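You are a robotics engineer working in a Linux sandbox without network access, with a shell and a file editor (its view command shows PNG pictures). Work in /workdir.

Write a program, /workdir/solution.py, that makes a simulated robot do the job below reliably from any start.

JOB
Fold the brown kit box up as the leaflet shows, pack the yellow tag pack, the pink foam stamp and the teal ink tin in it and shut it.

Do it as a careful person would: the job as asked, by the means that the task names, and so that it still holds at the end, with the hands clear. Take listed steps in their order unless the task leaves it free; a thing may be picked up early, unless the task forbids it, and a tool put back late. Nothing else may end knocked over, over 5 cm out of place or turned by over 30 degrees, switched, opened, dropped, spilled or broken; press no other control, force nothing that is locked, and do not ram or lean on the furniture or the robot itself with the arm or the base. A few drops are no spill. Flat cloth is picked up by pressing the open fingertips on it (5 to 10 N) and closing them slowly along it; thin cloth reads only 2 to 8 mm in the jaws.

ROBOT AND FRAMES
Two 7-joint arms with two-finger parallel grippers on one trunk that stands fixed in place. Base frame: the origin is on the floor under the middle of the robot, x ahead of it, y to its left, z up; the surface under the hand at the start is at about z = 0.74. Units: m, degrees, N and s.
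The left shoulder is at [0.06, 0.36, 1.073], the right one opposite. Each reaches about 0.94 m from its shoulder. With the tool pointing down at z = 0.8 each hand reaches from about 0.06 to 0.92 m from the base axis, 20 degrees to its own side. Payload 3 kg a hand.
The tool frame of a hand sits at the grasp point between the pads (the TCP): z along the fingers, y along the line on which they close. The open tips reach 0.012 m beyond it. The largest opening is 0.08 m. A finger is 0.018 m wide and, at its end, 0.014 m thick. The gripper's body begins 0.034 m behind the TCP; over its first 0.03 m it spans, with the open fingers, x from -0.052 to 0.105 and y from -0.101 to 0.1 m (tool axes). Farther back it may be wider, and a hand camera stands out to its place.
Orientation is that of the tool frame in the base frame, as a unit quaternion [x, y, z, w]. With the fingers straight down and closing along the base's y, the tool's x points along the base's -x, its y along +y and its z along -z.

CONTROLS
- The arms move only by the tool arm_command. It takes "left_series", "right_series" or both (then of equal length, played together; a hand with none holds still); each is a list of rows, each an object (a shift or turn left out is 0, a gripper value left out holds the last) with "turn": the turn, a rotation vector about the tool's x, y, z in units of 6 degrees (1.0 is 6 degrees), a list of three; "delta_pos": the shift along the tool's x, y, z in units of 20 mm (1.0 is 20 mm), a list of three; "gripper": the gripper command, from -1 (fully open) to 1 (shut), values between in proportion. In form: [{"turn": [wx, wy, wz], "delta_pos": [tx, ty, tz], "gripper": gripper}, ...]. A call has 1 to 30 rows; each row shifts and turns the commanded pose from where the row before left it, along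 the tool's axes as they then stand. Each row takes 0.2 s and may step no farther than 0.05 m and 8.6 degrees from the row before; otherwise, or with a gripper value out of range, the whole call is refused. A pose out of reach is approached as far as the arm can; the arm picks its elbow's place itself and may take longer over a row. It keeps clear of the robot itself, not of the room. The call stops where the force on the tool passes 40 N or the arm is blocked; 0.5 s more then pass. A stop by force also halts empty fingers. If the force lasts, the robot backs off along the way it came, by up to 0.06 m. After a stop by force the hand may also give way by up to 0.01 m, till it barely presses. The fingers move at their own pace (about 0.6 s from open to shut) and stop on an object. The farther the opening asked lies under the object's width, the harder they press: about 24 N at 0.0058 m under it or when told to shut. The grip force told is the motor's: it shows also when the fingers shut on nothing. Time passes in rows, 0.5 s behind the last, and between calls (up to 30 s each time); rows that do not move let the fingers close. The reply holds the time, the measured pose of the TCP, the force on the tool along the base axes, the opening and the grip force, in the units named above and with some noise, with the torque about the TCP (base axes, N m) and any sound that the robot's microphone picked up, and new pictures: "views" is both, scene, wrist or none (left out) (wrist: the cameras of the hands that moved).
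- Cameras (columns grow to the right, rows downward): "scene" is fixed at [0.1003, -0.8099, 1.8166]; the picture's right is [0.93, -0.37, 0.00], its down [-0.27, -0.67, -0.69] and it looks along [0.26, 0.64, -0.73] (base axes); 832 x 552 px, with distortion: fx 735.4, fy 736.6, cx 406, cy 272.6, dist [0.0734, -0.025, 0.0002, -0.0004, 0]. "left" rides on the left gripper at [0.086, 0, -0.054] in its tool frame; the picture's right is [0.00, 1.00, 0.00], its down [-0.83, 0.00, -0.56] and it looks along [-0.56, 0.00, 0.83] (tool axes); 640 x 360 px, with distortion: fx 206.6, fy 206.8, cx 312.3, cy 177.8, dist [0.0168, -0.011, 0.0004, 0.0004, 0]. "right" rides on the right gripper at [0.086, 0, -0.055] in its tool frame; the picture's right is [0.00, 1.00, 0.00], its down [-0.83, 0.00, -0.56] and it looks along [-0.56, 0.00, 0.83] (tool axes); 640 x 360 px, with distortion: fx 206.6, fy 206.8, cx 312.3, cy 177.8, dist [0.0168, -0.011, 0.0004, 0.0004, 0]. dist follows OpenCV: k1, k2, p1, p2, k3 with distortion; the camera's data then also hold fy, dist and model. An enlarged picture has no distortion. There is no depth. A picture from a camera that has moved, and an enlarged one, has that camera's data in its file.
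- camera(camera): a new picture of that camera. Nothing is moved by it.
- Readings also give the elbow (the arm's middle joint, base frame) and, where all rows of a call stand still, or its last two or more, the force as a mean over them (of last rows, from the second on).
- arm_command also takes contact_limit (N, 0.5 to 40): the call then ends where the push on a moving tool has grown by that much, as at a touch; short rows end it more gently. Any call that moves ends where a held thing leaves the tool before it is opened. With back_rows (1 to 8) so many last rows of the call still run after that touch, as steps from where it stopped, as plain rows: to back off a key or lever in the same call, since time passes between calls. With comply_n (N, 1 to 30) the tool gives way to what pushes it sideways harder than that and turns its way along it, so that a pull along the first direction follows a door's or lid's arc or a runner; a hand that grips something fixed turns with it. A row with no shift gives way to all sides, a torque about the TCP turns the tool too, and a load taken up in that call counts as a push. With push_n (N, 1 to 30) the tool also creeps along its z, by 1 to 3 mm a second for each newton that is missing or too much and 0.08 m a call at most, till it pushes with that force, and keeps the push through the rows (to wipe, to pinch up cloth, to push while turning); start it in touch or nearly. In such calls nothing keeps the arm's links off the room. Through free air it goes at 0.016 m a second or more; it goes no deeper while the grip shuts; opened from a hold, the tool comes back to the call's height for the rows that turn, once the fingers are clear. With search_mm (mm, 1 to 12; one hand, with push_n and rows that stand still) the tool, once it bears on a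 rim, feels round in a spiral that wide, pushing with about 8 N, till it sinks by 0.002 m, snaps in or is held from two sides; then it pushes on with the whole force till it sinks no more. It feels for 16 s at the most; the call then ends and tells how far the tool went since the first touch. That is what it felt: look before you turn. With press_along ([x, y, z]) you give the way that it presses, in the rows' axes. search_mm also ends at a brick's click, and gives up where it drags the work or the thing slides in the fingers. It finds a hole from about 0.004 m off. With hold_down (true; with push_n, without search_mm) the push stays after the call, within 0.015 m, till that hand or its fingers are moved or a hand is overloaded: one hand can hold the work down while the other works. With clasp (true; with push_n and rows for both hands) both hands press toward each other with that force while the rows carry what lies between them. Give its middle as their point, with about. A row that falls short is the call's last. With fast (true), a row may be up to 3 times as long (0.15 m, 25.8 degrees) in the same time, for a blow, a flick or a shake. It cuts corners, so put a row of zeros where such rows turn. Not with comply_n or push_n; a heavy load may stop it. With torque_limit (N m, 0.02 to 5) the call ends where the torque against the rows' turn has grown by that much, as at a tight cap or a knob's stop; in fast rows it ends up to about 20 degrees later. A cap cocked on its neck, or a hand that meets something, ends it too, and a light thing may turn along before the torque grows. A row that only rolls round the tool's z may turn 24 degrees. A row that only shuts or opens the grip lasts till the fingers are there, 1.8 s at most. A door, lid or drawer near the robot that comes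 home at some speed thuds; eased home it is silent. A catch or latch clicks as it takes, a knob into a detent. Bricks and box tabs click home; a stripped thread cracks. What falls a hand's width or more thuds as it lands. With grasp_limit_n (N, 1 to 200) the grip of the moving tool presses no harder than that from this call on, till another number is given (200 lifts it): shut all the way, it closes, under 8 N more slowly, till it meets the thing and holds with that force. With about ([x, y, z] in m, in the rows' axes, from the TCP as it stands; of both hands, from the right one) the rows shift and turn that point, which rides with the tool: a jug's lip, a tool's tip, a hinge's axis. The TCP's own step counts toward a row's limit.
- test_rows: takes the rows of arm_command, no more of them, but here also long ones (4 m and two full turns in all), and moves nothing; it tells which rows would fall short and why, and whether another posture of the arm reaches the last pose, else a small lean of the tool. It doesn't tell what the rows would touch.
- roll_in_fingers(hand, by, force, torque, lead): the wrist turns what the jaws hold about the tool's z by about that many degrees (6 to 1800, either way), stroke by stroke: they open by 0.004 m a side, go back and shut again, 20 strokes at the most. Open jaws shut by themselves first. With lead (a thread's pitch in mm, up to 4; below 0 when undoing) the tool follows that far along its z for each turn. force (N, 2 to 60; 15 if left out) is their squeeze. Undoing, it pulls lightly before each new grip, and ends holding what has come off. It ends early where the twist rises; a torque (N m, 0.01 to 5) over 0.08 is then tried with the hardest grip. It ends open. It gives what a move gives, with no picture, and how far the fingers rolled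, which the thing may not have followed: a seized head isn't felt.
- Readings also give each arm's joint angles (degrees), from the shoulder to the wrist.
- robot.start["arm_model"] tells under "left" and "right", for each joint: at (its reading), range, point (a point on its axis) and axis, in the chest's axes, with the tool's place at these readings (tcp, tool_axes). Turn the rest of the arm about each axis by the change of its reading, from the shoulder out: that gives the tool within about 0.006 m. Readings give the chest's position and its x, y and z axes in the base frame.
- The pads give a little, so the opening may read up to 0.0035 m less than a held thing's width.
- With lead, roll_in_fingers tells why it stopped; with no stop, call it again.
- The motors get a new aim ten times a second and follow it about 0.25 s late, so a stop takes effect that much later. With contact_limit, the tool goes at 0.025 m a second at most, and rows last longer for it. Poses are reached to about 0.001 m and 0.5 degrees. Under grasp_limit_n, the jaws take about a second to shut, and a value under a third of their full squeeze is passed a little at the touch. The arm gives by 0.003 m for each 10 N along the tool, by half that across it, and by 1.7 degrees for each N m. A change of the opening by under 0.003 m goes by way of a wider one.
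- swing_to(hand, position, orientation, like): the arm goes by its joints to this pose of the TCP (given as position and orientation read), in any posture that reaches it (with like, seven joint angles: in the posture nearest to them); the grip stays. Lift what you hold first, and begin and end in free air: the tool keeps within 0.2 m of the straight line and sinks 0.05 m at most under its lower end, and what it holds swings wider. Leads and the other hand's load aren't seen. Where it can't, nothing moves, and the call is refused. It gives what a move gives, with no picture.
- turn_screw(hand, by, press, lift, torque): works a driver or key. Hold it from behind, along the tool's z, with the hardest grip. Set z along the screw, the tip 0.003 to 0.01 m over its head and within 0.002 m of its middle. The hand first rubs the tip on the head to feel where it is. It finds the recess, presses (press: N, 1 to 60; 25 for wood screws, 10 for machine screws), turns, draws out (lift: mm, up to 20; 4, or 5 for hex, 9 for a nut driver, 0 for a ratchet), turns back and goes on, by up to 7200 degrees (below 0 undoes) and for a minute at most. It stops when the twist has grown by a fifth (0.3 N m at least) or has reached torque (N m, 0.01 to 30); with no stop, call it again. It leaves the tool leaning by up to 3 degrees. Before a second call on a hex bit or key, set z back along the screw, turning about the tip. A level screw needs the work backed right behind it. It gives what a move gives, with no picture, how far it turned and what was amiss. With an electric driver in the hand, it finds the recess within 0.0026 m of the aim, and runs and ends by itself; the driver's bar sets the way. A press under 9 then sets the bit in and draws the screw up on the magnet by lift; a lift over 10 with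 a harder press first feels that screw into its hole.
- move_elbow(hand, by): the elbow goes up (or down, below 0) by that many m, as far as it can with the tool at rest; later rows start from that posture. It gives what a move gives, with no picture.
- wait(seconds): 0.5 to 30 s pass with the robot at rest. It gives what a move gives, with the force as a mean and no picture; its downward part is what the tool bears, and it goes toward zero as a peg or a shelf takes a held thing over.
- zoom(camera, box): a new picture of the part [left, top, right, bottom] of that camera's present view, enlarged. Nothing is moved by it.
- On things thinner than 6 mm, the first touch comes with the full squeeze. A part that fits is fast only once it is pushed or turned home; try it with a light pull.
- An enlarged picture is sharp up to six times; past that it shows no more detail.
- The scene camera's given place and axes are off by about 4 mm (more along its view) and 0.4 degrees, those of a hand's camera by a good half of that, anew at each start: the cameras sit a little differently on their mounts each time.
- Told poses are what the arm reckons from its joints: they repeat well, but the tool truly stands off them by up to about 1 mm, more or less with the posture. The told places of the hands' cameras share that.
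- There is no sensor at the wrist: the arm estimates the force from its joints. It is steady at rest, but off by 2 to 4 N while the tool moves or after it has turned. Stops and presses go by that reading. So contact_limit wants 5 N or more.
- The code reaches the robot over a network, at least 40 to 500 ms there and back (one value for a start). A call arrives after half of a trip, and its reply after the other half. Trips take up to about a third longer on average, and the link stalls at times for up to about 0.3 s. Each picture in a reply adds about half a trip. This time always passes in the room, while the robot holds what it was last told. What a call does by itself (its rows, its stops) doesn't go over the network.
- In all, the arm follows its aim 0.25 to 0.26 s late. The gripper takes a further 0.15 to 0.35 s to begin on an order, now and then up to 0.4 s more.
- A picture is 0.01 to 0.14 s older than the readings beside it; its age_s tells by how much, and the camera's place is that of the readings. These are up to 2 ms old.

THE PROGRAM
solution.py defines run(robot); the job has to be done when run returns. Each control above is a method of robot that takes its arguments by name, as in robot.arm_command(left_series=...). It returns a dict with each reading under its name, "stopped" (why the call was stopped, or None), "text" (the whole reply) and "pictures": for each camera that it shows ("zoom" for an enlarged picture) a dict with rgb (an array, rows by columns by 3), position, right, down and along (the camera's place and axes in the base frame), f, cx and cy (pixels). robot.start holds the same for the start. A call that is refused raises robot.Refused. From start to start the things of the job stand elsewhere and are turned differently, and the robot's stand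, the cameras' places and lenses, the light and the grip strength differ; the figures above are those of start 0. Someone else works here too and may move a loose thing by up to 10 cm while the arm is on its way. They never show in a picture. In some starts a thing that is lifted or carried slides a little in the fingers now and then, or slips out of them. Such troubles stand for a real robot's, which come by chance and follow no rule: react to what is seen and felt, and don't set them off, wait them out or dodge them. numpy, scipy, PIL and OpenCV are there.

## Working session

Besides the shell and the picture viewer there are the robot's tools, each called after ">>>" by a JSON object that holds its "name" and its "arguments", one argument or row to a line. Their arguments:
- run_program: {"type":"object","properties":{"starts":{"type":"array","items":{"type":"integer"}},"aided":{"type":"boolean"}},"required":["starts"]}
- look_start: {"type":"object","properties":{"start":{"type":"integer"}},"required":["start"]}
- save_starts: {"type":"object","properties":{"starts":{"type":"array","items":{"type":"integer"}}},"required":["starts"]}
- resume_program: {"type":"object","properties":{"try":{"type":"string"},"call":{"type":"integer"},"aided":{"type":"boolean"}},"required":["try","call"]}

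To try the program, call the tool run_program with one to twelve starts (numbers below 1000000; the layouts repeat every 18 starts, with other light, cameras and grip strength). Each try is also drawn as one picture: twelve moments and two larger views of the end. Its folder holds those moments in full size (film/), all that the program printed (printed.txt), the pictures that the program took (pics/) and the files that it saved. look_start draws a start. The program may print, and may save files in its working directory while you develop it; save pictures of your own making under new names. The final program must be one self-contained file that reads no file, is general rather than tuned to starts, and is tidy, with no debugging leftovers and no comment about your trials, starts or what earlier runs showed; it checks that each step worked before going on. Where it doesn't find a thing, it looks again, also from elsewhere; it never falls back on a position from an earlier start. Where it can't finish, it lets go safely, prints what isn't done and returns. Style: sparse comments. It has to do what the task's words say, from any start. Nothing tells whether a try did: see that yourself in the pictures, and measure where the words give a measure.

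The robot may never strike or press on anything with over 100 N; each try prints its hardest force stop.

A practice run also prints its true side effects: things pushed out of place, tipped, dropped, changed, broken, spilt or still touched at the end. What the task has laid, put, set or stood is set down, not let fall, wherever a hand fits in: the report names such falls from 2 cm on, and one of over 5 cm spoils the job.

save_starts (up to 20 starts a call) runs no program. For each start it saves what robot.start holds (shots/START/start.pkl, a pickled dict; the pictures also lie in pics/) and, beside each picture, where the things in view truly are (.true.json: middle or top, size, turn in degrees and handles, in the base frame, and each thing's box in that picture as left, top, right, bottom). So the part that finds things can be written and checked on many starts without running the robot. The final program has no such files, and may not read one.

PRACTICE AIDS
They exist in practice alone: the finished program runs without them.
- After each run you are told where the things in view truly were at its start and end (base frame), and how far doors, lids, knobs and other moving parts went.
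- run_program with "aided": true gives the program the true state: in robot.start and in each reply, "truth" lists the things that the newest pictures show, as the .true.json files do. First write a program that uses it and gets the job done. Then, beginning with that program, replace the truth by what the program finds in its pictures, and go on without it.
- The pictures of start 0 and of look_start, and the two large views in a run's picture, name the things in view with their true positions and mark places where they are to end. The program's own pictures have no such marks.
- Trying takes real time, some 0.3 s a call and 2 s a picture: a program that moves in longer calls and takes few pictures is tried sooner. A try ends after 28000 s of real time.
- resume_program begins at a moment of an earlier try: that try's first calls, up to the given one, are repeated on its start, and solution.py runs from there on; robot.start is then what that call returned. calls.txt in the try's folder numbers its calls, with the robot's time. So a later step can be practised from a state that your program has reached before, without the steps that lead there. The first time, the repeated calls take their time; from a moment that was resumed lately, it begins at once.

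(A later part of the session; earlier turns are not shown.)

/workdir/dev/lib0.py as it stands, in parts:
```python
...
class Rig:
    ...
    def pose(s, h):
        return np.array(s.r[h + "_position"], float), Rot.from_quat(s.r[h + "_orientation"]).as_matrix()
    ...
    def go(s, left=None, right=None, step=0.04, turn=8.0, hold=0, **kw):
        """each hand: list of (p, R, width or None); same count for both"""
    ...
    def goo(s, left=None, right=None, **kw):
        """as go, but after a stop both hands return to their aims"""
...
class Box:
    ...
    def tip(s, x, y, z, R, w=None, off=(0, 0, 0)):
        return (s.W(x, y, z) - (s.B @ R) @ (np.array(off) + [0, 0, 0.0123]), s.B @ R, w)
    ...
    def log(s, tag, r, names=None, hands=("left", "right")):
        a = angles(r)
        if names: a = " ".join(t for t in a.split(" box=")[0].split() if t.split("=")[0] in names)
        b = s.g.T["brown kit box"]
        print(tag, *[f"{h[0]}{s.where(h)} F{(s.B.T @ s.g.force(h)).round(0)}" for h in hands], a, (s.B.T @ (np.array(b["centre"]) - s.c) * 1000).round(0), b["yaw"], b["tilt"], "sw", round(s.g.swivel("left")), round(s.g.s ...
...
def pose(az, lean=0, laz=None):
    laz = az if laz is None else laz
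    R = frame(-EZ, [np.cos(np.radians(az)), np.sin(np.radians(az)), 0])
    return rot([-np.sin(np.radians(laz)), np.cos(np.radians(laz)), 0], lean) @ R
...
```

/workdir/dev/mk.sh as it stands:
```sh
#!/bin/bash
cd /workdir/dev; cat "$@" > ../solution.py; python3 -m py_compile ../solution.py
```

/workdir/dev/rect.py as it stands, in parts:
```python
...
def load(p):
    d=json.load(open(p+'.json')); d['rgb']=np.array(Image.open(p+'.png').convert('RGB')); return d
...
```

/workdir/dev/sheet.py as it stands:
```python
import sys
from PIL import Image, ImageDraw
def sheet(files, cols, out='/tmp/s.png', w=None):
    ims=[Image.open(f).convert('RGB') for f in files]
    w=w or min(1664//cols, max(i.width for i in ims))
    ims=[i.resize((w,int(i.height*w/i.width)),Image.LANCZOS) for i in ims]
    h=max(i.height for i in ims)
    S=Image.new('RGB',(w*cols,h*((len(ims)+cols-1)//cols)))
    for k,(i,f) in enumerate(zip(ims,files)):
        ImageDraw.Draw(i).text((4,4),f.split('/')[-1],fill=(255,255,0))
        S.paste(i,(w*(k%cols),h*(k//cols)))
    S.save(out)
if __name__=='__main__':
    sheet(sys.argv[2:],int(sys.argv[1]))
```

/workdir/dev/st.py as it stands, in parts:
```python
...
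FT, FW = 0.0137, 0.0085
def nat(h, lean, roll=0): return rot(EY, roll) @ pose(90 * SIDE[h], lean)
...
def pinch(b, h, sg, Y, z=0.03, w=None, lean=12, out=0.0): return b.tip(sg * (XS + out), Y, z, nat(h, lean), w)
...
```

>>> {"name": "run_program", "arguments": {
  "starts": [3],
  "aided": true
}}

```text
start 3: the program ran to its end; ended at 108 s after 45 calls; force stops 0; side effects: kit box inner is still touched; kit box left side is still touched; picture: runs/026_start3/film.png
truly, at the start (base frame, m): brown kit box middle [0.609, -0.034, 0.747], turned -177.0 degrees; yellow tag pack middle [0.66, 0.283, 0.755], turned 99.0 degrees; brown kit box inside top [0.609, -0.035, 0.749], turned -177.0 degrees; pink foam stamp middle [0.553, 0.217, 0.756], turned -99.0 degrees; teal ink tin middle [0.542, 0.294, 0.756], turned -83.0 degrees; brown kit box right side middle [0.491, -0.039, 0.747], turned to 0.0 degrees (shut 90.0, open 0.0); brown kit box right front ear middle [0.486, 0.068, 0.747], turned to -0.0 degrees (shut 90.0, open 0.0); brown kit box right back ear middle [0.496, -0.147, 0.747], turned to 0.0 degrees (shut 90.0, open 0.0); brown kit box inner wall middle [0.601, 0.134, 0.747], turned to -0.0 degrees (shut 90.0, open 0.0); brown kit box wall top middle [0.602, 0.104, 0.747], turned to -0.0 degrees (shut 90.0, open 0.0); brown kit box front wall middle [0.604, 0.074, 0.747], turned to -0.0 degrees (shut 90.0, open 0.0); brown kit box back wall middle [0.614, -0.142, 0.747], turned to -0.0 degrees (shut 90.0, open 0.0); brown kit box right lid wing middle [0.512, -0.253, 0.747], turned to 0.0 degrees (shut 90.0, open 0.0); brown kit box left front ear middle [0.722, 0.079, 0.747], turned to -0.0 degrees (shut 90.0, open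 0.0); brown kit box lid middle [0.619, -0.245, 0.747], turned to 0.0 degrees (shut 90.0, open 0.0); black work board middle [0.7, -0.051, 0.743], turned -87.0 degrees
truly, at the end (base frame, m): brown kit box middle [0.528, -0.038, 0.747], turned -177.0 degrees; yellow tag pack middle [0.66, 0.283, 0.755], turned 99.0 degrees; brown kit box inside top [0.528, -0.039, 0.749], turned -177.0 degrees; pink foam stamp middle [0.553, 0.217, 0.756], turned -99.0 degrees; teal ink tin middle [0.542, 0.294, 0.756], turned -83.0 degrees; brown kit box left front ear middle [0.588, 0.034, 0.774], turned to 110.2 degrees (shut 90.0, open 0.0); brown kit box left side middle [0.619, -0.032, 0.774], turned to 90.2 degrees (shut 90.0, open 0.0); brown kit box inner wall middle [0.525, 0.01, 0.798], turned to 11.1 degrees (shut 90.0, open 0.0); brown kit box left back ear middle [0.626, -0.14, 0.774], turned to -0.2 degrees (shut 90.0, open 0.0); brown kit box wall top middle [0.524, 0.039, 0.801], turned to 84.3 degrees (shut 90.0, open 0.0); brown kit box front wall middle [0.523, 0.043, 0.774], turned to 91.3 degrees (shut 90.0, open 0.0); black work board middle [0.7, -0.051, 0.743], turned -87.0 degrees; brown kit box back wall middle [0.534, -0.146, 0.747], turned to 0.1 degrees (shut 90.0, open 0.0); brown kit box right front ear middle [0.459, 0.023, 0.773], turned to 118.5 degrees (shut 90.0, open 0.0); brown kit box right side middle [0.437, -0.043, 0.774], turned to 91.3 degrees (shut 90.0, open 0.0); brown kit box left lid wing middle [0.648, -0.246, 0.748], turned to 0.1 degrees (shut 90.0, open 0.0)
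truly, parts that move: brown kit box right side turns from 90 (shut) to 0 (open) degrees: 0 at the start, -4.3 to 128.9 on the way, 91.3 at the end; brown kit box right front ear turns from 90 (shut) to 0 (open) degrees: -0 at the start, -0 to 147.9 on the way, 118.5 at the end; brown kit box right back ear turns from 90 (shut) to 0 (open) degrees: 0 at the start, 0 to 1.6 on the way, 0.4 at the end; brown kit box inner wall turns from 90 (shut) to 0 (open) degrees: -0 at the start, -0 to 13 on the way, 11.1 at the end; brown kit box wall top turns from 90 (shut) to 0 (open) degrees: -0 at the start, -0.1 to 84.3 on the way, 84.3 at the end; brown kit box front wall turns from 90 (shut) to 0 (open) degrees: -0 at the start, -0.6 to 91.3 on the way, 91.3 at the end; brown kit box back wall turns from 90 (shut) to 0 (open) degrees: -0 at the start, -0.1 to 2.1 on the way, 0.1 at the end; brown kit box right lid wing turns from 90 (shut) to 0 (open) degrees: 0 at the start, 0 to 0 on the way, 0 at the end
16.] r[-83.1 -30.6   4.5] F[-6. -0. 21.] Ls=78 Rs=-0 [ 1. -1.  1.] -177.0 0 sw 8 9
45 l[76.2 33.1 15.2] F[ 3. -1. 15.] r[-93.1 -31.   43.2] F[-11.  -2.   0.] Ls=77 Rs=33 [ 5. -1.  1.] -176.0 0 sw 8 1
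top l[76.3 33.1 15.3] F[ 3. -1. 15.] r[-24.9 -30.8  48.3] F[-2.  3.  4.] Ls=77 Rs=129 [ 5. -1.  1.] -176.0 0 sw 8 1
end l[ 73.3  33.1 105.3] F[-1. -1. -1.] r[-73.8 -29.  106.4] F[0. 1. 0.] Ls=77 Rs=74 [ 4. -0.  1.] -175.0 0 sw 9 -1
grab 0.0025 l[-127.   123.6  106.9] F[-0. -1. -1.] r[ 90.8 -39.5  29.4] F[-3.  1.  5.] Ls=90 Rs=74 [-1.  2.  1.] -177.0 0 sw 6 4
top l[-60.2  51.9  27.1] F[-1.  1. -0.] r[ 91.1 -39.4  29.5] F[-2.  1.  7.] Ls=90 Rs=75 Lfe=-0 Rfe=148 Fw=-0 [-1.  2.  1.] -177.0 0 sw 12 4
back l[-54.2 107.6  82. ] F[-0. -1. -1.] r[ 91.1 -39.3  29.5] F[-1.  3.  6.] Ls=90 Rs=73 Lfe=-0 Rfe=85 Fw=-0 [-1.  2.  1.] -177.0 0 sw 12 4
top l[50.1 51.2 27.4] F[-2. -2. -0.] r[ 91.  -39.3  29.5] F[-2.  3.  6.] Ls=90 Rs=73 Lfe=147 Rfe=85 Fw=-0 [-1.  2.  1.] -177.0 0 sw 15 3
back l[ 53.5 107.1  82. ] F[-1. -1. -0.] r[ 91.  -39.3  29.5] F[-1.  1.  5.] Ls=90 Lfe=85 Rfe=85 Fw=-0 [-1.  2.  1.] -177.0 0 sw 14 3
lifted l[ 59.7 207.7  33.4] F[ 1. -1. -1.] r[ 90.1 -39.8  61.8] F[-0.  1. -1.] Ls=82 Lfe=85 Rfe=85 Fw=-0 Wt=0 Iw=0 Bw=2 [-1.  5. 25.] -178.0 9 sw 23 5
[[0.519, 0.134, 0.783]]
under l[ 61.2 197.5  27.1] F[-2.  9.  0.] r[ 91.5 -44.2  61.8] F[-1. -8. -2.] Ls=82 Lfe=85 Rfe=85 Fw=-1 Wt=-0 Iw=-0 Bw=2 [ 1. -1. 23.] -177.0 9 sw 24 5
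lowered l[ 59.5 191.1  27.5] F[-2.  2.  0.] r[ 91.  -40.3  29.5] F[-2. -4.  7.] Ls=90 Lfe=85 Rfe=85 Fw=13 Wt=9 Iw=8 Bw=0 [-1.  1.  1.] -177.0 0 sw 23 4
50 l[ 60.  159.1  72.1] F[0. 3. 1.] r[ 90.9 -40.3  29.5] F[-0. -1.  5.] Ls=90 Lfe=86 Rfe=85 Fw=40 Wt=10 Iw=9 Bw=0 [-1.  1.  1.] -177.0 0 sw 21 4
90 l[59.5 91.  97.9] F[0. 1. 1.] r[ 90.9 -40.3  29.5] F[-1. -1.  5.] Ls=90 Lfe=89 Rfe=88 Fw=85 Wt=7 Iw=7 Bw=0 [-1.  1.  1.] -177.0 0 sw 20 4
over20 l[60.  76.9 91.5] F[-1.  2.  1.] r[ 90.9 -40.3  29.5] F[-1. -0.  5.] Ls=90 Lfe=90 Rfe=93 Fw=90 Wt=12 Iw=10 Bw=0 [-1.  1.  1.] -177.0 0 sw 18 4
over45 l[60.1 61.3 83. ] F[-1.  4.  0.] r[ 90.9 -40.6  29.4] F[-1. -0.  6.] Ls=90 Rs=73 Lfe=95 Rfe=99 Fw=91 Wt=33 Iw=13 Bw=0 [-1.  0.  1.] -177.0 0 sw 17 4
over75 l[60.2 49.4 66.7] F[-1.  5.  6.] r[ 91.  -40.6  29.4] F[-0. -1.  6.] Ls=90 Rs=78 Lfe=103 Rfe=112 Fw=91 Wt=61 Iw=12 Bw=0 [-1.  0.  1.] -177.0 0 sw 15 4
over100 l[60.5 46.7 55.9] F[-9.  6. 25.] r[ 90.8 -40.6  29.4] F[ 0. -1.  5.] Ls=90 Rs=91 Lfe=110 Rfe=118 Fw=91 Wt=84 Iw=11 Bw=0 [-1.  0.  1.] -177.0 0 sw 14 4
```

```bash
cd /workdir; head -c 1500 runs/026_start3/printed.txt; tail -22 runs/026_start3/calls.txt | tr '\n' ';'; ls runs/026_start3/pics/*.png | tail -12 | tr '\n' ' '; cd dev; python3 sheet.py 2 $(ls ../runs/026_start3/pics/*.png | tail -6)
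```

```text
down l[102.9 156.8   1.2] F[ 1. -0. -1.] r[ 147.4 -244.5    2. ] F[ 1. -1.  2.]  [0. 0. 1.] -177.0 0 sw 1 -3
pushed l[ 17.5 157.    1.6] F[ 1. -1.  1.] r[  60.5 -245.2    1.7] F[1. 0. 1.]  [-80.  -2.   2.] -177.0 0 sw 0 -2
seesaw l[112.8  29.9  18.7] F[-0. -1.  0.] r[-85.6 -31.6   4.8] F[-3.  1. 13.] Ls=0 Rs=-4 [-1. -2.  8.] -177.0 4 sw 24 7
hold l[101.   31.8  14.5] F[ 2. -1. -3.] r[-84.2 -31.1   4.2] F[-10.  -1.  23.] Ls=15 Rs=0 [-1. -2.  1.] -177.0 0 sw 24 9
top l[24.6 32.2 49.4] F[ 1. -1.  4.] r[-83.7 -31.    4.2] F[-9. -1. 22.] Ls=134 Rs=-0 [-0. -1.  1.] -177.0 0 sw 24 9
back l[72.5 30.7 57.7] F[-2. -0.  1.] r[-83.4 -30.8   4.5] F[-7. -1. 22.] Ls=78 Rs=-0 [-0. -1.  1.] -177.0 0 sw 25 9
pin l[74.1 33.3 14.8] F[-1.  1. 16.] r[-83.1 -30.6   4.5] F[-6. -0. 21.] Ls=78 Rs=-0 [ 1. -1.  1.] -177.0 0 sw 8 9
45 l[76.2 33.1 15.2] F[ 3. -1. 15.] r[-93.1 -31.   43.2] F[-11.  -2.   0.] Ls=77 Rs=33 [ 5. -1.  1.] -176.0 0 sw 8 1
top l[76.3 33.1 15.3] F[ 3. -1. 15.] r[-24.9 -30.8  48.3] F[-2.  3.  4.] Ls=77 Rs=129 [ 5. -1.  1.] -176.0 0 sw 8 1
end l[ 73.3  33.1 105.3] F[-1. -1. -1.] r[-73.8 -29.  106.4] F[0. 1. 0.] Ls=77 Rs=74 [ 4. -0.  1.] -175.0 0 sw 9 -1
grab 0.0025 l[-127.   123.6  106.9] F[-0. -1. -1.] r[ 90.8 -39.5  29.4] F[-3.  1.  5.] Ls=90 Rs=74 [-1.  2.  1.] -177.0 0 sw 6 4
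top l[-60.2  51.9  27.1] F[-1.  1. -0.] r[ 91.1 -39.4  29.5] F[-2.  1.  7.] Ls=90 Rs=75 Lfe=-0 Rfe=148 Fw=-0 [-1.  2.  1.] -177.0 0 sw 12 4
back l[-54.2 107.6  82. ] F[-0. -1. -1.] r[ 91.1 -39.3  29.5] F[-1.24 60.2 s arm_command;25 62.8 s arm_command;26 64.9 s arm_command;27 65.6 s arm_command;28 66.8 s arm_command;29 70.8 s arm_command;30 75.3 s wait;31 77.7 s arm_command;32 79.7 s arm_command;33 83.7 s arm_command;34 88.2 s wait;35 90.6 s arm_command;36 91.8 s arm_command;37 93.3 s arm_command;38 94.7 s arm_command;39 98.0 s arm_command;40 99.7 s arm_command;41 102.1 s arm_command;42 103.5 s arm_command;43 105.0 s arm_command;44 106.8 s arm_command;45 108.4 s arm_command;runs/026_start3/pics/032_right.png runs/026_start3/pics/032_scene.png runs/026_start3/pics/041_left.png runs/026_start3/pics/041_scene.png runs/026_start3/pics/046_left.png runs/026_start3/pics/046_scene.png runs/026_start3/pics/049_left.png runs/026_start3/pics/049_scene.png runs/026_start3/pics/053_left.png runs/026_start3/pics/053_scene.png runs/026_start3/pics/057_left.png runs/026_start3/pics/057_scene.png 
```

View /tmp/s.png

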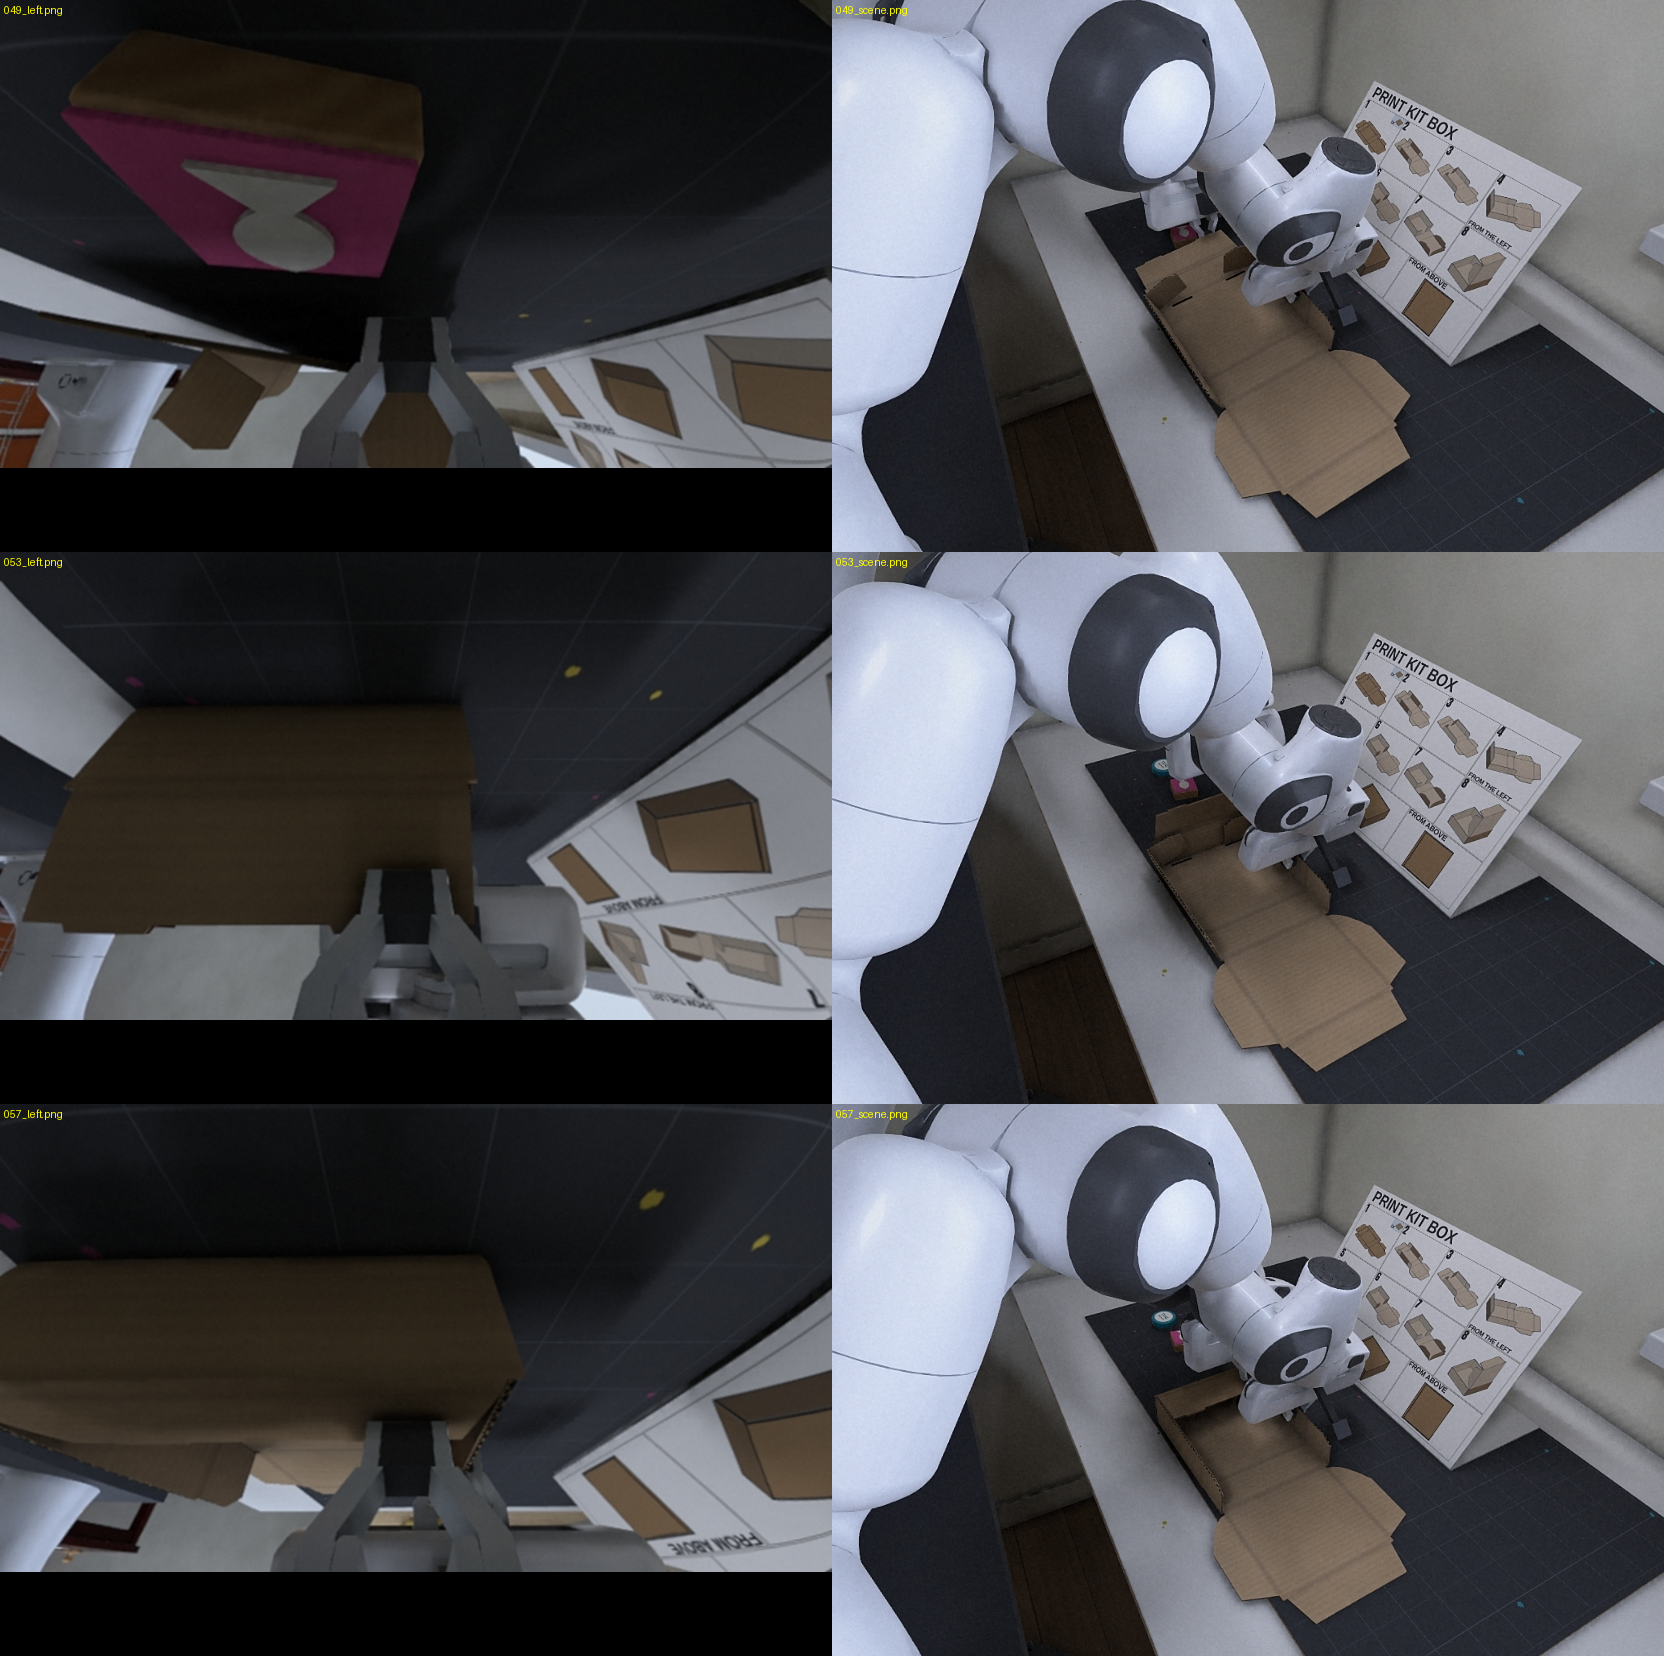

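```bash
cd /workdir/dev; cat > m.py <<'EOF'
def run(robot):
    g = Rig(robot); b = Box(g); N = ["Ls", "Rs", "Lfe", "Rfe", "Fw", "Wt", "Iw"]; X = 0.06
    g.cmd["right"] = pinch(b, "right", 1, -0.04, 0.025)[:2]
    p, R = g.pose("right"); g.cmd["right"] = (p - [0, 0, 0.0035], R)
    def P(Y, z, lean, side): return b.tip(X, Y, z, nat("left", lean), 0.0, off=(side * FW, 0, 0))
    for Y, z in ((.056, .079), (.056, .072), (.054, .065), (.051, .058), (.050, .052)):
        r = g.goo(left=P(Y, z, 20 if z > .07 else 12, -1), step=0.004, turn=4); b.log("a", r, N)
    for Y, z, l in ((.059, .046, 6), (.059, .040, 3), (.059, .034, 0), (.060, .026, 0), (.064, .022, 0), (.068, .02, 0), (.072, .02, 0), (.075, .02, 0)):
        r = g.goo(left=P(Y, z, l, 1), step=0.003, turn=3); b.log("b", r, N)
        if "click" in r["text"]: print("CLICK")
    r = g.go(left=[P(.06, .02, 0, 1), P(.06, .09, 5, 1)], views="both"); b.log("off", r, N)
EOF
./mk.sh lib0.py st.py m.py
```

```text
(no output)
```

>>> {"name": "resume_program", "arguments": {
  "try": "026_start3",
  "call": 43,
  "aided": true
}}

```text
start 3: the program ran to its end; ended at 127 s after 16 calls; force stops 3, the hardest at 41 N; side effects: kit box left side is still touched; picture: runs/027_start3/film.png
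truly, at the start (base frame, m): brown kit box middle [0.609, -0.034, 0.747], turned -177.0 degrees; yellow tag pack middle [0.66, 0.283, 0.755], turned 99.0 degrees; brown kit box inside top [0.609, -0.035, 0.749], turned -177.0 degrees; pink foam stamp middle [0.553, 0.217, 0.756], turned -99.0 degrees; teal ink tin middle [0.542, 0.294, 0.756], turned -83.0 degrees; brown kit box right side middle [0.491, -0.039, 0.747], turned to 0.0 degrees (shut 90.0, open 0.0); brown kit box right front ear middle [0.486, 0.068, 0.747], turned to -0.0 degrees (shut 90.0, open 0.0); brown kit box right back ear middle [0.496, -0.147, 0.747], turned to 0.0 degrees (shut 90.0, open 0.0); brown kit box inner wall middle [0.601, 0.134, 0.747], turned to -0.0 degrees (shut 90.0, open 0.0); brown kit box wall top middle [0.602, 0.104, 0.747], turned to -0.0 degrees (shut 90.0, open 0.0); brown kit box front wall middle [0.604, 0.074, 0.747], turned to -0.0 degrees (shut 90.0, open 0.0); brown kit box back wall middle [0.614, -0.142, 0.747], turned to -0.0 degrees (shut 90.0, open 0.0); brown kit box right lid wing middle [0.512, -0.253, 0.747], turned to 0.0 degrees (shut 90.0, open 0.0); brown kit box left front ear middle [0.722, 0.079, 0.747], turned to -0.0 degrees (shut 90.0, open 0.0); brown kit box lid middle [0.619, -0.245, 0.747], turned to 0.0 degrees (shut 90.0, open 0.0); black work board middle [0.7, -0.051, 0.743], turned -87.0 degrees
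truly, at the end (base frame, m): brown kit box middle [0.53, -0.039, 0.747], turned -177.0 degrees; yellow tag pack middle [0.66, 0.283, 0.755], turned 99.0 degrees; brown kit box inside top [0.53, -0.041, 0.749], turned -177.0 degrees; pink foam stamp middle [0.553, 0.217, 0.756], turned -99.0 degrees; teal ink tin middle [0.542, 0.294, 0.756], turned -83.0 degrees; brown kit box left side middle [0.622, -0.034, 0.774], turned to 90.2 degrees (shut 90.0, open 0.0); brown kit box left back ear middle [0.627, -0.141, 0.774], turned to -0.2 degrees (shut 90.0, open 0.0); brown kit box left front ear middle [0.588, 0.044, 0.774], turned to 87.5 degrees (shut 90.0, open 0.0); brown kit box inner wall middle [0.525, 0.053, 0.812], turned to 32.6 degrees (shut 90.0, open 0.0); black work board middle [0.7, -0.051, 0.743], turned -87.0 degrees; brown kit box wall top middle [0.524, 0.074, 0.793], turned to 56.0 degrees (shut 90.0, open 0.0); brown kit box front wall middle [0.525, 0.059, 0.768], turned to 51.8 degrees (shut 90.0, open 0.0); brown kit box back wall middle [0.536, -0.147, 0.747], turned to 0.0 degrees (shut 90.0, open 0.0); brown kit box right front ear middle [0.456, 0.038, 0.781], turned to 85.2 degrees (shut 90.0, open 0.0); brown kit box left lid wing middle [0.649, -0.247, 0.748], turned to 0.1 degrees (shut 90.0, open 0.0); brown kit box right side middle [0.432, -0.044, 0.773], turned to 74.7 degrees (shut 90.0, open 0.0)
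truly, parts that move: brown kit box right side turns from 90 (shut) to 0 (open) degrees: 0 at the start, -4.3 to 128.9 on the way, 74.7 at the end; brown kit box right front ear turns from 90 (shut) to 0 (open) degrees: -0 at the start, -0 to 147.9 on the way, 85.2 at the end; brown kit box right back ear turns from 90 (shut) to 0 (open) degrees: 0 at the start, 0 to 1.6 on the way, 0.4 at the end; brown kit box inner wall turns from 90 (shut) to 0 (open) degrees: -0 at the start, -0 to 63 on the way, 32.6 at the end; brown kit box wall top turns from 90 (shut) to 0 (open) degrees: -0 at the start, -0.1 to 98.2 on the way, 56 at the end; brown kit box front wall turns from 90 (shut) to 0 (open) degrees: -0 at the start, -0.6 to 91.1 on the way, 51.8 at the end; brown kit box back wall turns from 90 (shut) to 0 (open) degrees: -0 at the start, -0.1 to 2.1 on the way, 0 at the end; brown kit box right lid wing turns from 90 (shut) to 0 (open) degrees: 0 at the start, 0 to 0 on the way, 0 at the end
a l[61.  61.7 78.7] F[ 0. -1.  5.] r[ 91.9 -40.8  29.4] F[-0. -0.  5.] Ls=90 Rs=73 Lfe=91 Rfe=101 Fw=90 Wt=38 Iw=12 [0. 0. 1.] -177.0 0 sw 17 4
a l[60.6 61.2 71.5] F[-1. -1.  6.] r[ 91.9 -40.8  29.4] F[-1. -1.  6.] Ls=90 Rs=75 Lfe=90 Rfe=103 Fw=90 Wt=48 Iw=12 [0. 0. 1.] -177.0 0 sw 17 4
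a l[60.5 59.8 66.2] F[-0. -1.  6.] r[ 91.9 -40.8  29.4] F[-0.  0.  5.] Ls=90 Rs=78 Lfe=90 Rfe=107 Fw=88 Wt=61 Iw=13 [0. 0. 1.] -177.0 0 sw 12 4
a l[60.7 56.5 62.3] F[-5.  1. 13.] r[ 91.8 -40.7  29.3] F[ 0. -0.  5.] Ls=90 Rs=81 Lfe=90 Rfe=113 Fw=90 Wt=67 Iw=11 [0. 1. 1.] -177.0 0 sw 12 4
a l[60.9 55.5 59.4] F[-6.  2. 19.] r[ 91.9 -40.7  29.3] F[-1.  0.  6.] Ls=90 Rs=86 Lfe=94 Rfe=117 Fw=91 Wt=78 Iw=8 [0. 1. 1.] -177.0 0 sw 12 4
b l[61.6 52.3 55.3] F[-5. 10. 20.] r[ 91.9 -40.9  29.3] F[ 1. -1.  5.] Ls=90 Rs=92 Lfe=103 Rfe=118 Fw=91 Wt=88 Iw=7 [0. 0. 1.] -177.0 0 sw 15 4
b l[61.8 51.7 54.3] F[-10.  15.  33.] r[ 91.9 -41.1  29.3] F[-0. -1.  6.] Ls=90 Rs=92 Lfe=104 Rfe=118 Fw=91 Wt=88 Iw=7 [0. 0. 1.] -177.0 0 sw 16 4
STOPPED stopped in row 3 (left hand): the force on the tool passed its limit at 40 N (the readings
STOPPED stopped in row 12 (left hand): the force on the tool passed its limit at 41 N (the reading
STOPPED stopped in row 11 (left hand): the force on the tool passed its limit at 40 N (the reading
b l[64.  48.5 53.8] F[-2. -1.  7.] r[ 93.8 -43.   29.3] F[-0.  1.  0.] Ls=90 Rs=90 Lfe=90 Rfe=102 Fw=90 Wt=90 Iw=7 [ 3. -1.  1.] -177.0 0 sw 16 5
b l[59.9 49.8 25.2] F[-1. -4.  4.] r[ 93.8 -41.   29.5] F[-2.  4.  2.] Ls=90 Rs=90 Lfe=90 Rfe=92 Fw=90 Wt=98 Iw=54 [2. 1. 1.] -177.0 0 sw 16 5
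b l[59.8 52.5 22.6] F[-1. -8.  5.] r[ 93.8 -40.9  29.5] F[-2.  5.  2.] Ls=90 Rs=90 Lfe=90 Rfe=90 Fw=90 Wt=98 Iw=60 [2. 1. 1.] -177.0 0 sw 16 5
b l[59.6 54.4 22.2] F[ -2. -12.   9.] r[ 93.3 -39.8  29.4] F[-1.  7.  1.] Ls=90 Rs=90 Lfe=90 Rfe=90 Fw=90 Wt=98 Iw=61 [2. 3. 1.] -177.0 0 sw 16 5
b l[59.5 57.1 22.1] F[ -0. -15.   8.] r[ 93.2 -38.   29.5] F[-2. 11.  2.] Ls=90 Rs=90 Lfe=90 Rfe=90 Fw=89 Wt=97 Iw=63 [2. 4. 1.] -177.0 0 sw 16 5
b l[59.7 58.6 22. ] F[ -1. -18.   7.] r[ 92.7 -36.7  29.5] F[-1. 14. -1.] Ls=90 Rs=90 Lfe=90 Rfe=90 Fw=89 Wt=97 Iw=63 [1. 6. 1.] -178.0 0 sw 16 5
off l[59.8 52.7 87.5] F[-2. -2.  0.] r[ 93.8 -42.9  29.5] F[-1.  1.  2.] Ls=90 Rs=75 Lfe=88 Rfe=85 Fw=52 Wt=56 Iw=33 [ 2. -1.  1.] -177.0 0 sw 17 5
```

```bash
cd /workdir/dev; tail -17 ../runs/027_start3/calls.txt | tr '\n' ';'; cat > m.py <<'EOF'
def run(robot):
    g = Rig(robot); b = Box(g); N = ["Ls", "Rs", "Lfe", "Rfe", "Fw", "Wt", "Iw"]; X = 0.06
    print([ (k, {a: v for a, v in t.items() if a not in ("name", "box")}) for k, t in g.T.items() if "wall" in k or "left front" in k or "left side" in k])
    robot.zoom(camera="right", box=[280, 190, 560, 347])
    robot.zoom(camera="scene", box=[300, 250, 440, 343])
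    p, R = g.pose("left"); b.log("now", g.r, N)
    for dy, dz in ((.004, .002), (.005, .004), (.006, .006), (.008, .008), (.010, .010), (.012, .012), (.015, .012), (.018, .012), (.021, .012)):
        r = g.goo(left=(p + b.B @ [0, dy, dz], R), step=0.002); b.log("b", r, N)
    robot.zoom(camera="right", box=[280, 190, 560, 347])
    robot.zoom(camera="scene", box=[300, 250, 440, 343])
EOF
./mk.sh lib0.py st.py m.py
```

```text
43 105.0 s arm_command;44 106.0 s arm_command;45 107.0 s arm_command;46 107.9 s arm_command;47 109.1 s arm_command;48 110.0 s arm_command;49 111.8 s arm_command;50 113.0 s arm_command;51 114.0 s arm_command;52 116.8 s arm_command;53 119.8 s arm_command;54 122.3 s arm_command;55 123.3 s arm_command;56 124.2 s arm_command;57 125.2 s arm_command;58 126.0 s arm_command;59 127.1 s arm_command;
```

>>> {"name": "resume_program", "arguments": {
  "try": "027_start3",
  "call": 55,
  "aided": true
}}

```text
start 3: the program ran to its end; ended at 132 s after 13 calls; force stops 3, the hardest at 41 N; side effects: kit box inner is still touched; kit box left side is still touched; picture: runs/028_start3/film.png
truly, at the start (base frame, m): brown kit box middle [0.609, -0.034, 0.747], turned -177.0 degrees; yellow tag pack middle [0.66, 0.283, 0.755], turned 99.0 degrees; brown kit box inside top [0.609, -0.035, 0.749], turned -177.0 degrees; pink foam stamp middle [0.553, 0.217, 0.756], turned -99.0 degrees; teal ink tin middle [0.542, 0.294, 0.756], turned -83.0 degrees; brown kit box right side middle [0.491, -0.039, 0.747], turned to 0.0 degrees (shut 90.0, open 0.0); brown kit box right front ear middle [0.486, 0.068, 0.747], turned to -0.0 degrees (shut 90.0, open 0.0); brown kit box right back ear middle [0.496, -0.147, 0.747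], turned to 0.0 degrees (shut 90.0, open 0.0); brown kit box inner wall middle [0.601, 0.134, 0.747], turned to -0.0 degrees (shut 90.0, open 0.0); brown kit box wall top middle [0.602, 0.104, 0.747], turned to -0.0 degrees (shut 90.0, open 0.0); brown kit box front wall middle [0.604, 0.074, 0.747], turned to -0.0 degrees (shut 90.0, open 0.0); brown kit box back wall middle [0.614, -0.142, 0.747], turned to -0.0 degrees (shut 90.0, open 0.0); brown kit box right lid wing middle [0.512, -0.253, 0.747], turned to 0.0 degrees (shut 90.0, open 0.0); brown kit box left front ear middle [0.722, 0.079, 0.747], turned to -0.0 degrees (shut 90.0, open 0.0); brown kit box lid middle [0.619, -0.245, 0.747], turned to 0.0 degrees (shut 90.0, open 0.0); black work board middle [0.7, -0.051, 0.743], turned -87.0 degrees
truly, at the end (base frame, m): brown kit box middle [0.529, -0.027, 0.748], turned -178.0 degrees; yellow tag pack middle [0.66, 0.283, 0.755], turned 99.0 degrees; brown kit box inside top [0.529, -0.029, 0.749], turned -178.0 degrees; pink foam stamp middle [0.553, 0.217, 0.756], turned -99.0 degrees; teal ink tin middle [0.542, 0.294, 0.756], turned -83.0 degrees; brown kit box left front ear middle [0.589, 0.053, 0.774], turned to 89.5 degrees (shut 90.0, open 0.0); brown kit box left side middle [0.62, -0.025, 0.774], turned to 90.3 degrees (shut 90.0, open 0.0); brown kit box inner wall middle [0.527, 0.039, 0.776], turned to 63.6 degrees (shut 90.0, open 0.0); brown kit box wall top middle [0.527, 0.052, 0.8], turned to 96.4 degrees (shut 90.0, open 0.0); brown kit box front wall middle [0.527, 0.055, 0.774], turned to 88.8 degrees (shut 90.0, open 0.0); brown kit box left back ear middle [0.624, -0.132, 0.774], turned to -0.2 degrees (shut 90.0, open 0.0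); black work board middle [0.7, -0.051, 0.743], turned -87.0 degrees; brown kit box back wall middle [0.532, -0.135, 0.747], turned to 0.1 degrees (shut 90.0, open 0.0); brown kit box right front ear middle [0.465, 0.049, 0.774], turned to 89.5 degrees (shut 90.0, open 0.0); brown kit box right side middle [0.438, -0.03, 0.774], turned to 90.2 degrees (shut 90.0, open 0.0); brown kit box left lid wing middle [0.643, -0.239, 0.748], turned to 0.1 degrees (shut 90.0, open 0.0)
truly, parts that move: brown kit box right side turns from 90 (shut) to 0 (open) degrees: 0 at the start, 0 to 91.5 on the way, 90.2 at the end; brown kit box right front ear turns from 90 (shut) to 0 (open) degrees: -0 at the start, -0 to 118.2 on the way, 89.5 at the end; brown kit box right back ear turns from 90 (shut) to 0 (open) degrees: 0 at the start, 0 to 0 on the way, 0 at the end; brown kit box inner wall turns from 90 (shut) to 0 (open) degrees: -0 at the start, -0 to 63.6 on the way, 63.6 at the end; brown kit box wall top turns from 90 (shut) to 0 (open) degrees: -0 at the start, -0 to 98.2 on the way, 96.4 at the end; brown kit box front wall turns from 90 (shut) to 0 (open) degrees: -0 at the start, -0 to 91.1 on the way, 88.8 at the end; brown kit box back wall turns from 90 (shut) to 0 (open) degrees: -0 at the start, -0.1 to 0.5 on the way, 0.1 at the end; brown kit box right lid wing turns from 90 (shut) to 0 (open) degrees: 0 at the start, 0 to 0 on the way, 0 at the end
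'turns', 'axis': [-0.01, 0.0, 1.0], 'pivot': [0.617, 0.046, 0.775], 'now': 89.8, 'shut_open': [90.0, 0.0]}), ('brown kit box left side', {'centre': [0.621, -0.032, 0.774], 'moves': 'turns', 'axis': [0.05, -1.0, 0.0], 'pivot': [0.622, -0.032, 0.747], 'now': 90.4, 'shut_open': [90.0, 0.0]}), ('brown kit box inner wall', {'centre': [0.527, 0.028, 0.775], 'handles': [[0.527, 0.021, 0.759]], 'moves': 'turns', 'axis': [1.0, 0.05, 0.0], 'pivot': [0.526, 0.038, 0.8], 'now': 59.5, 'shut_open': [90.0, 0.0]}), ('brown kit box front wall', {'centre': [0.526, 0.044, 0.774], 'moves': 'turns', 'axis': [1.0, 0.05, 0.0], 'pivot': [0.526, 0.045, 0.747], 'now': 90.2, 'shut_open': [90.0, 0.0]}), ('brown kit box wall top', {'centre': [0.526, 0.041, 0.8], 'moves': 'turns', 'axis': [1.0, 0.05, 0.0], 'pivot': [0.526, 0.044, 0.8], 'now': 98.0, 'shut_open': [90.0, 0.0]}), ('brown kit box back wall', {'centre': [0.536, -0.145, 0.747], 'moves': 'turns', 'axis': [-1.0, -0.05, 0.0], 'pivot': [0.535, -0.118, 0.747], 'now': 0.0, 'shut_open': [90.0, 0.0]})]
now l[57.6 51.8 22.5] F[-1. -8.  5.] r[ 91.6 -41.7  29.3] F[-2.  5.  2.] Ls=90 Rs=90 Lfe=90 Rfe=90 Fw=90 Wt=98 Iw=60 [0. 0. 1.] -177.0 0 sw 16 5
b l[57.6 55.  22.7] F[-0. -9.  2.] r[ 91.4 -40.1  29.5] F[-0.  8.  1.] Ls=90 Rs=90 Lfe=90 Rfe=90 Fw=89 Wt=97 Iw=63 [0. 2. 1.] -177.0 0 sw 16 5
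b l[57.  56.1 23.7] F[  0. -10.   1.] r[ 91.  -39.3  29.5] F[-2. 10.  1.] Ls=90 Rs=90 Lfe=90 Rfe=90 Fw=89 Wt=97 Iw=63 [0. 3. 2.] -177.0 0 sw 16 5
b l[56.8 57.1 25.2] F[  0. -11.   1.] r[ 91.4 -38.9  29.4] F[-1. 11.  0.] Ls=90 Rs=90 Lfe=90 Rfe=90 Fw=89 Wt=97 Iw=63 [0. 3. 2.] -177.0 0 sw 16 5
b l[56.6 58.5 27.6] F[ -0. -13.  -1.] r[ 91.  -38.5  29.7] F[-1. 12.  1.] Ls=90 Rs=90 Lfe=90 Rfe=90 Fw=89 Wt=97 Iw=63 [0. 4. 2.] -177.0 0 sw 16 5
b l[56.2 59.8 29.7] F[  1. -13.  -0.] r[ 91.  -38.2  29.8] F[-1. 12.  3.] Ls=90 Rs=90 Lfe=90 Rfe=90 Fw=89 Wt=97 Iw=63 [0. 5. 2.] -178.0 0 sw 16 5
b l[56.4 61.2 31.6] F[ -1. -14.  -0.] r[ 91.1 -38.   29.7] F[-1. 14.  2.] Ls=90 Rs=90 Lfe=90 Rfe=90 Fw=89 Wt=97 Iw=63 [0. 6. 2.] -178.0 0 sw 16 5
b l[56.2 62.9 32.4] F[ -0. -17.   0.] r[ 90.8 -36.6  29.8] F[-1. 16.  1.] Ls=90 Rs=90 Lfe=90 Rfe=90 Fw=89 Wt=97 Iw=63 [0. 7. 2.] -178.0 0 sw 16 5
b l[56.3 64.4 33.2] F[ -1. -19.   1.] r[ 90.6 -35.7  29.5] F[-0. 18.  1.] Ls=90 Rs=90 Lfe=90 Rfe=90 Fw=89 Wt=96 Iw=64 [0. 8. 2.] -178.0 0 sw 16 5
b l[55.6 66.2 33.5] F[ -0. -22.   1.] r[ 89.8 -34.2  29.6] F[-1. 20.  0.] Ls=90 Rs=90 Lfe=90 Rfe=90 Fw=89 Wt=96 Iw=64 [-0. 10.  2.] -178.0 0 sw 16 5
```

```bash
cd /workdir/dev; python3 sheet.py 2 $(ls ../runs/028_start3/pics/*zoom.png); python3 - <<'EOF'
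import json,glob
T={}
for f in glob.glob('/workdir/shots/2/pics/*.true.json'):
    d=json.load(open(f))
    for t in (d if isinstance(d,list) else d.get('things',d.get('truth'))): T[t['name']]=t
for k,t in T.items(): print(k,{a:v for a,v in t.items() if a not in('name','box','moves','shut_open','now')})
EOF
```

```text
brown kit box {'centre': [0.521, -0.045, 0.747], 'size': [0.183, 0.163, 0.003], 'yaw': 180.0, 'tilt': 0, 'foot_top_z': [0.746, 0.749]}
yellow tag pack {'centre': [0.678, 0.225, 0.755], 'size': [0.048, 0.085, 0.018], 'yaw': 147.0, 'tilt': 0, 'foot_top_z': [0.746, 0.764]}
brown kit box inside {'top': [0.521, -0.047, 0.749], 'size': [0.156, 0.126], 'yaw': 180.0}
pink foam stamp {'centre': [0.391, 0.297, 0.756], 'size': [0.045, 0.045, 0.02], 'yaw': -85.0, 'tilt': 0, 'foot_top_z': [0.746, 0.766]}
teal ink tin {'centre': [0.472, 0.339, 0.756], 'size': [0.048, 0.048, 0.021], 'yaw': -29.0, 'tilt': 0, 'foot_top_z': [0.746, 0.767]}
brown kit box right side {'centre': [0.402, -0.045, 0.747], 'axis': [0.0, 1.0, 0.0], 'pivot': [0.429, -0.045, 0.747]}
brown kit box back wall {'centre': [0.52, -0.153, 0.747], 'axis': [-1.0, 0.0, 0.0], 'pivot': [0.52, -0.127, 0.747]}
brown kit box right back ear {'centre': [0.402, -0.152, 0.747], 'handles': [[0.406, -0.175, 0.747]], 'axis': [-1.0, 0.0, 0.0], 'pivot': [0.402, -0.123, 0.747]}
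brown kit box front wall {'centre': [0.521, 0.063, 0.747], 'axis': [1.0, 0.0, 0.0], 'pivot': [0.521, 0.037, 0.747]}
black work board {'centre': [0.611, -0.067, 0.743], 'size': [0.92, 0.54, 0.006], 'yaw': -90.0, 'tilt': 0, 'foot_top_z': [0.74, 0.746]}
brown kit box right front ear {'centre': [0.403, 0.063, 0.747], 'handles': [[0.407, 0.085, 0.747]], 'axis': [1.0, 0.0, 0.0], 'pivot': [0.402, 0.033, 0.747]}
brown kit box left side {'centre': [0.639, -0.045, 0.747], 'axis': [0.0, -1.0, 0.0], 'pivot': [0.612, -0.045, 0.747]}
brown kit box wall top {'centre': [0.521, 0.093, 0.747], 'axis': [1.0, 0.0, 0.0], 'pivot': [0.521, 0.09, 0.747]}
brown kit box left back ear {'centre': [0.638, -0.153, 0.747], 'handles': [[0.628, -0.176, 0.747]], 'axis': [-1.0, 0.0, 0.0], 'pivot': [0.639, -0.124, 0.747]}
brown kit box lid {'centre': [0.52, -0.256, 0.747], 'axis': [-1.0, 0.0, 0.0], 'pivot': [0.52, -0.18, 0.747]}
brown kit box inner wall {'centre': [0.521, 0.123, 0.747], 'handles': [[0.521, 0.141, 0.747]], 'axis': [1.0, 0.0, 0.0], 'pivot': [0.521, 0.096, 0.747]}
```

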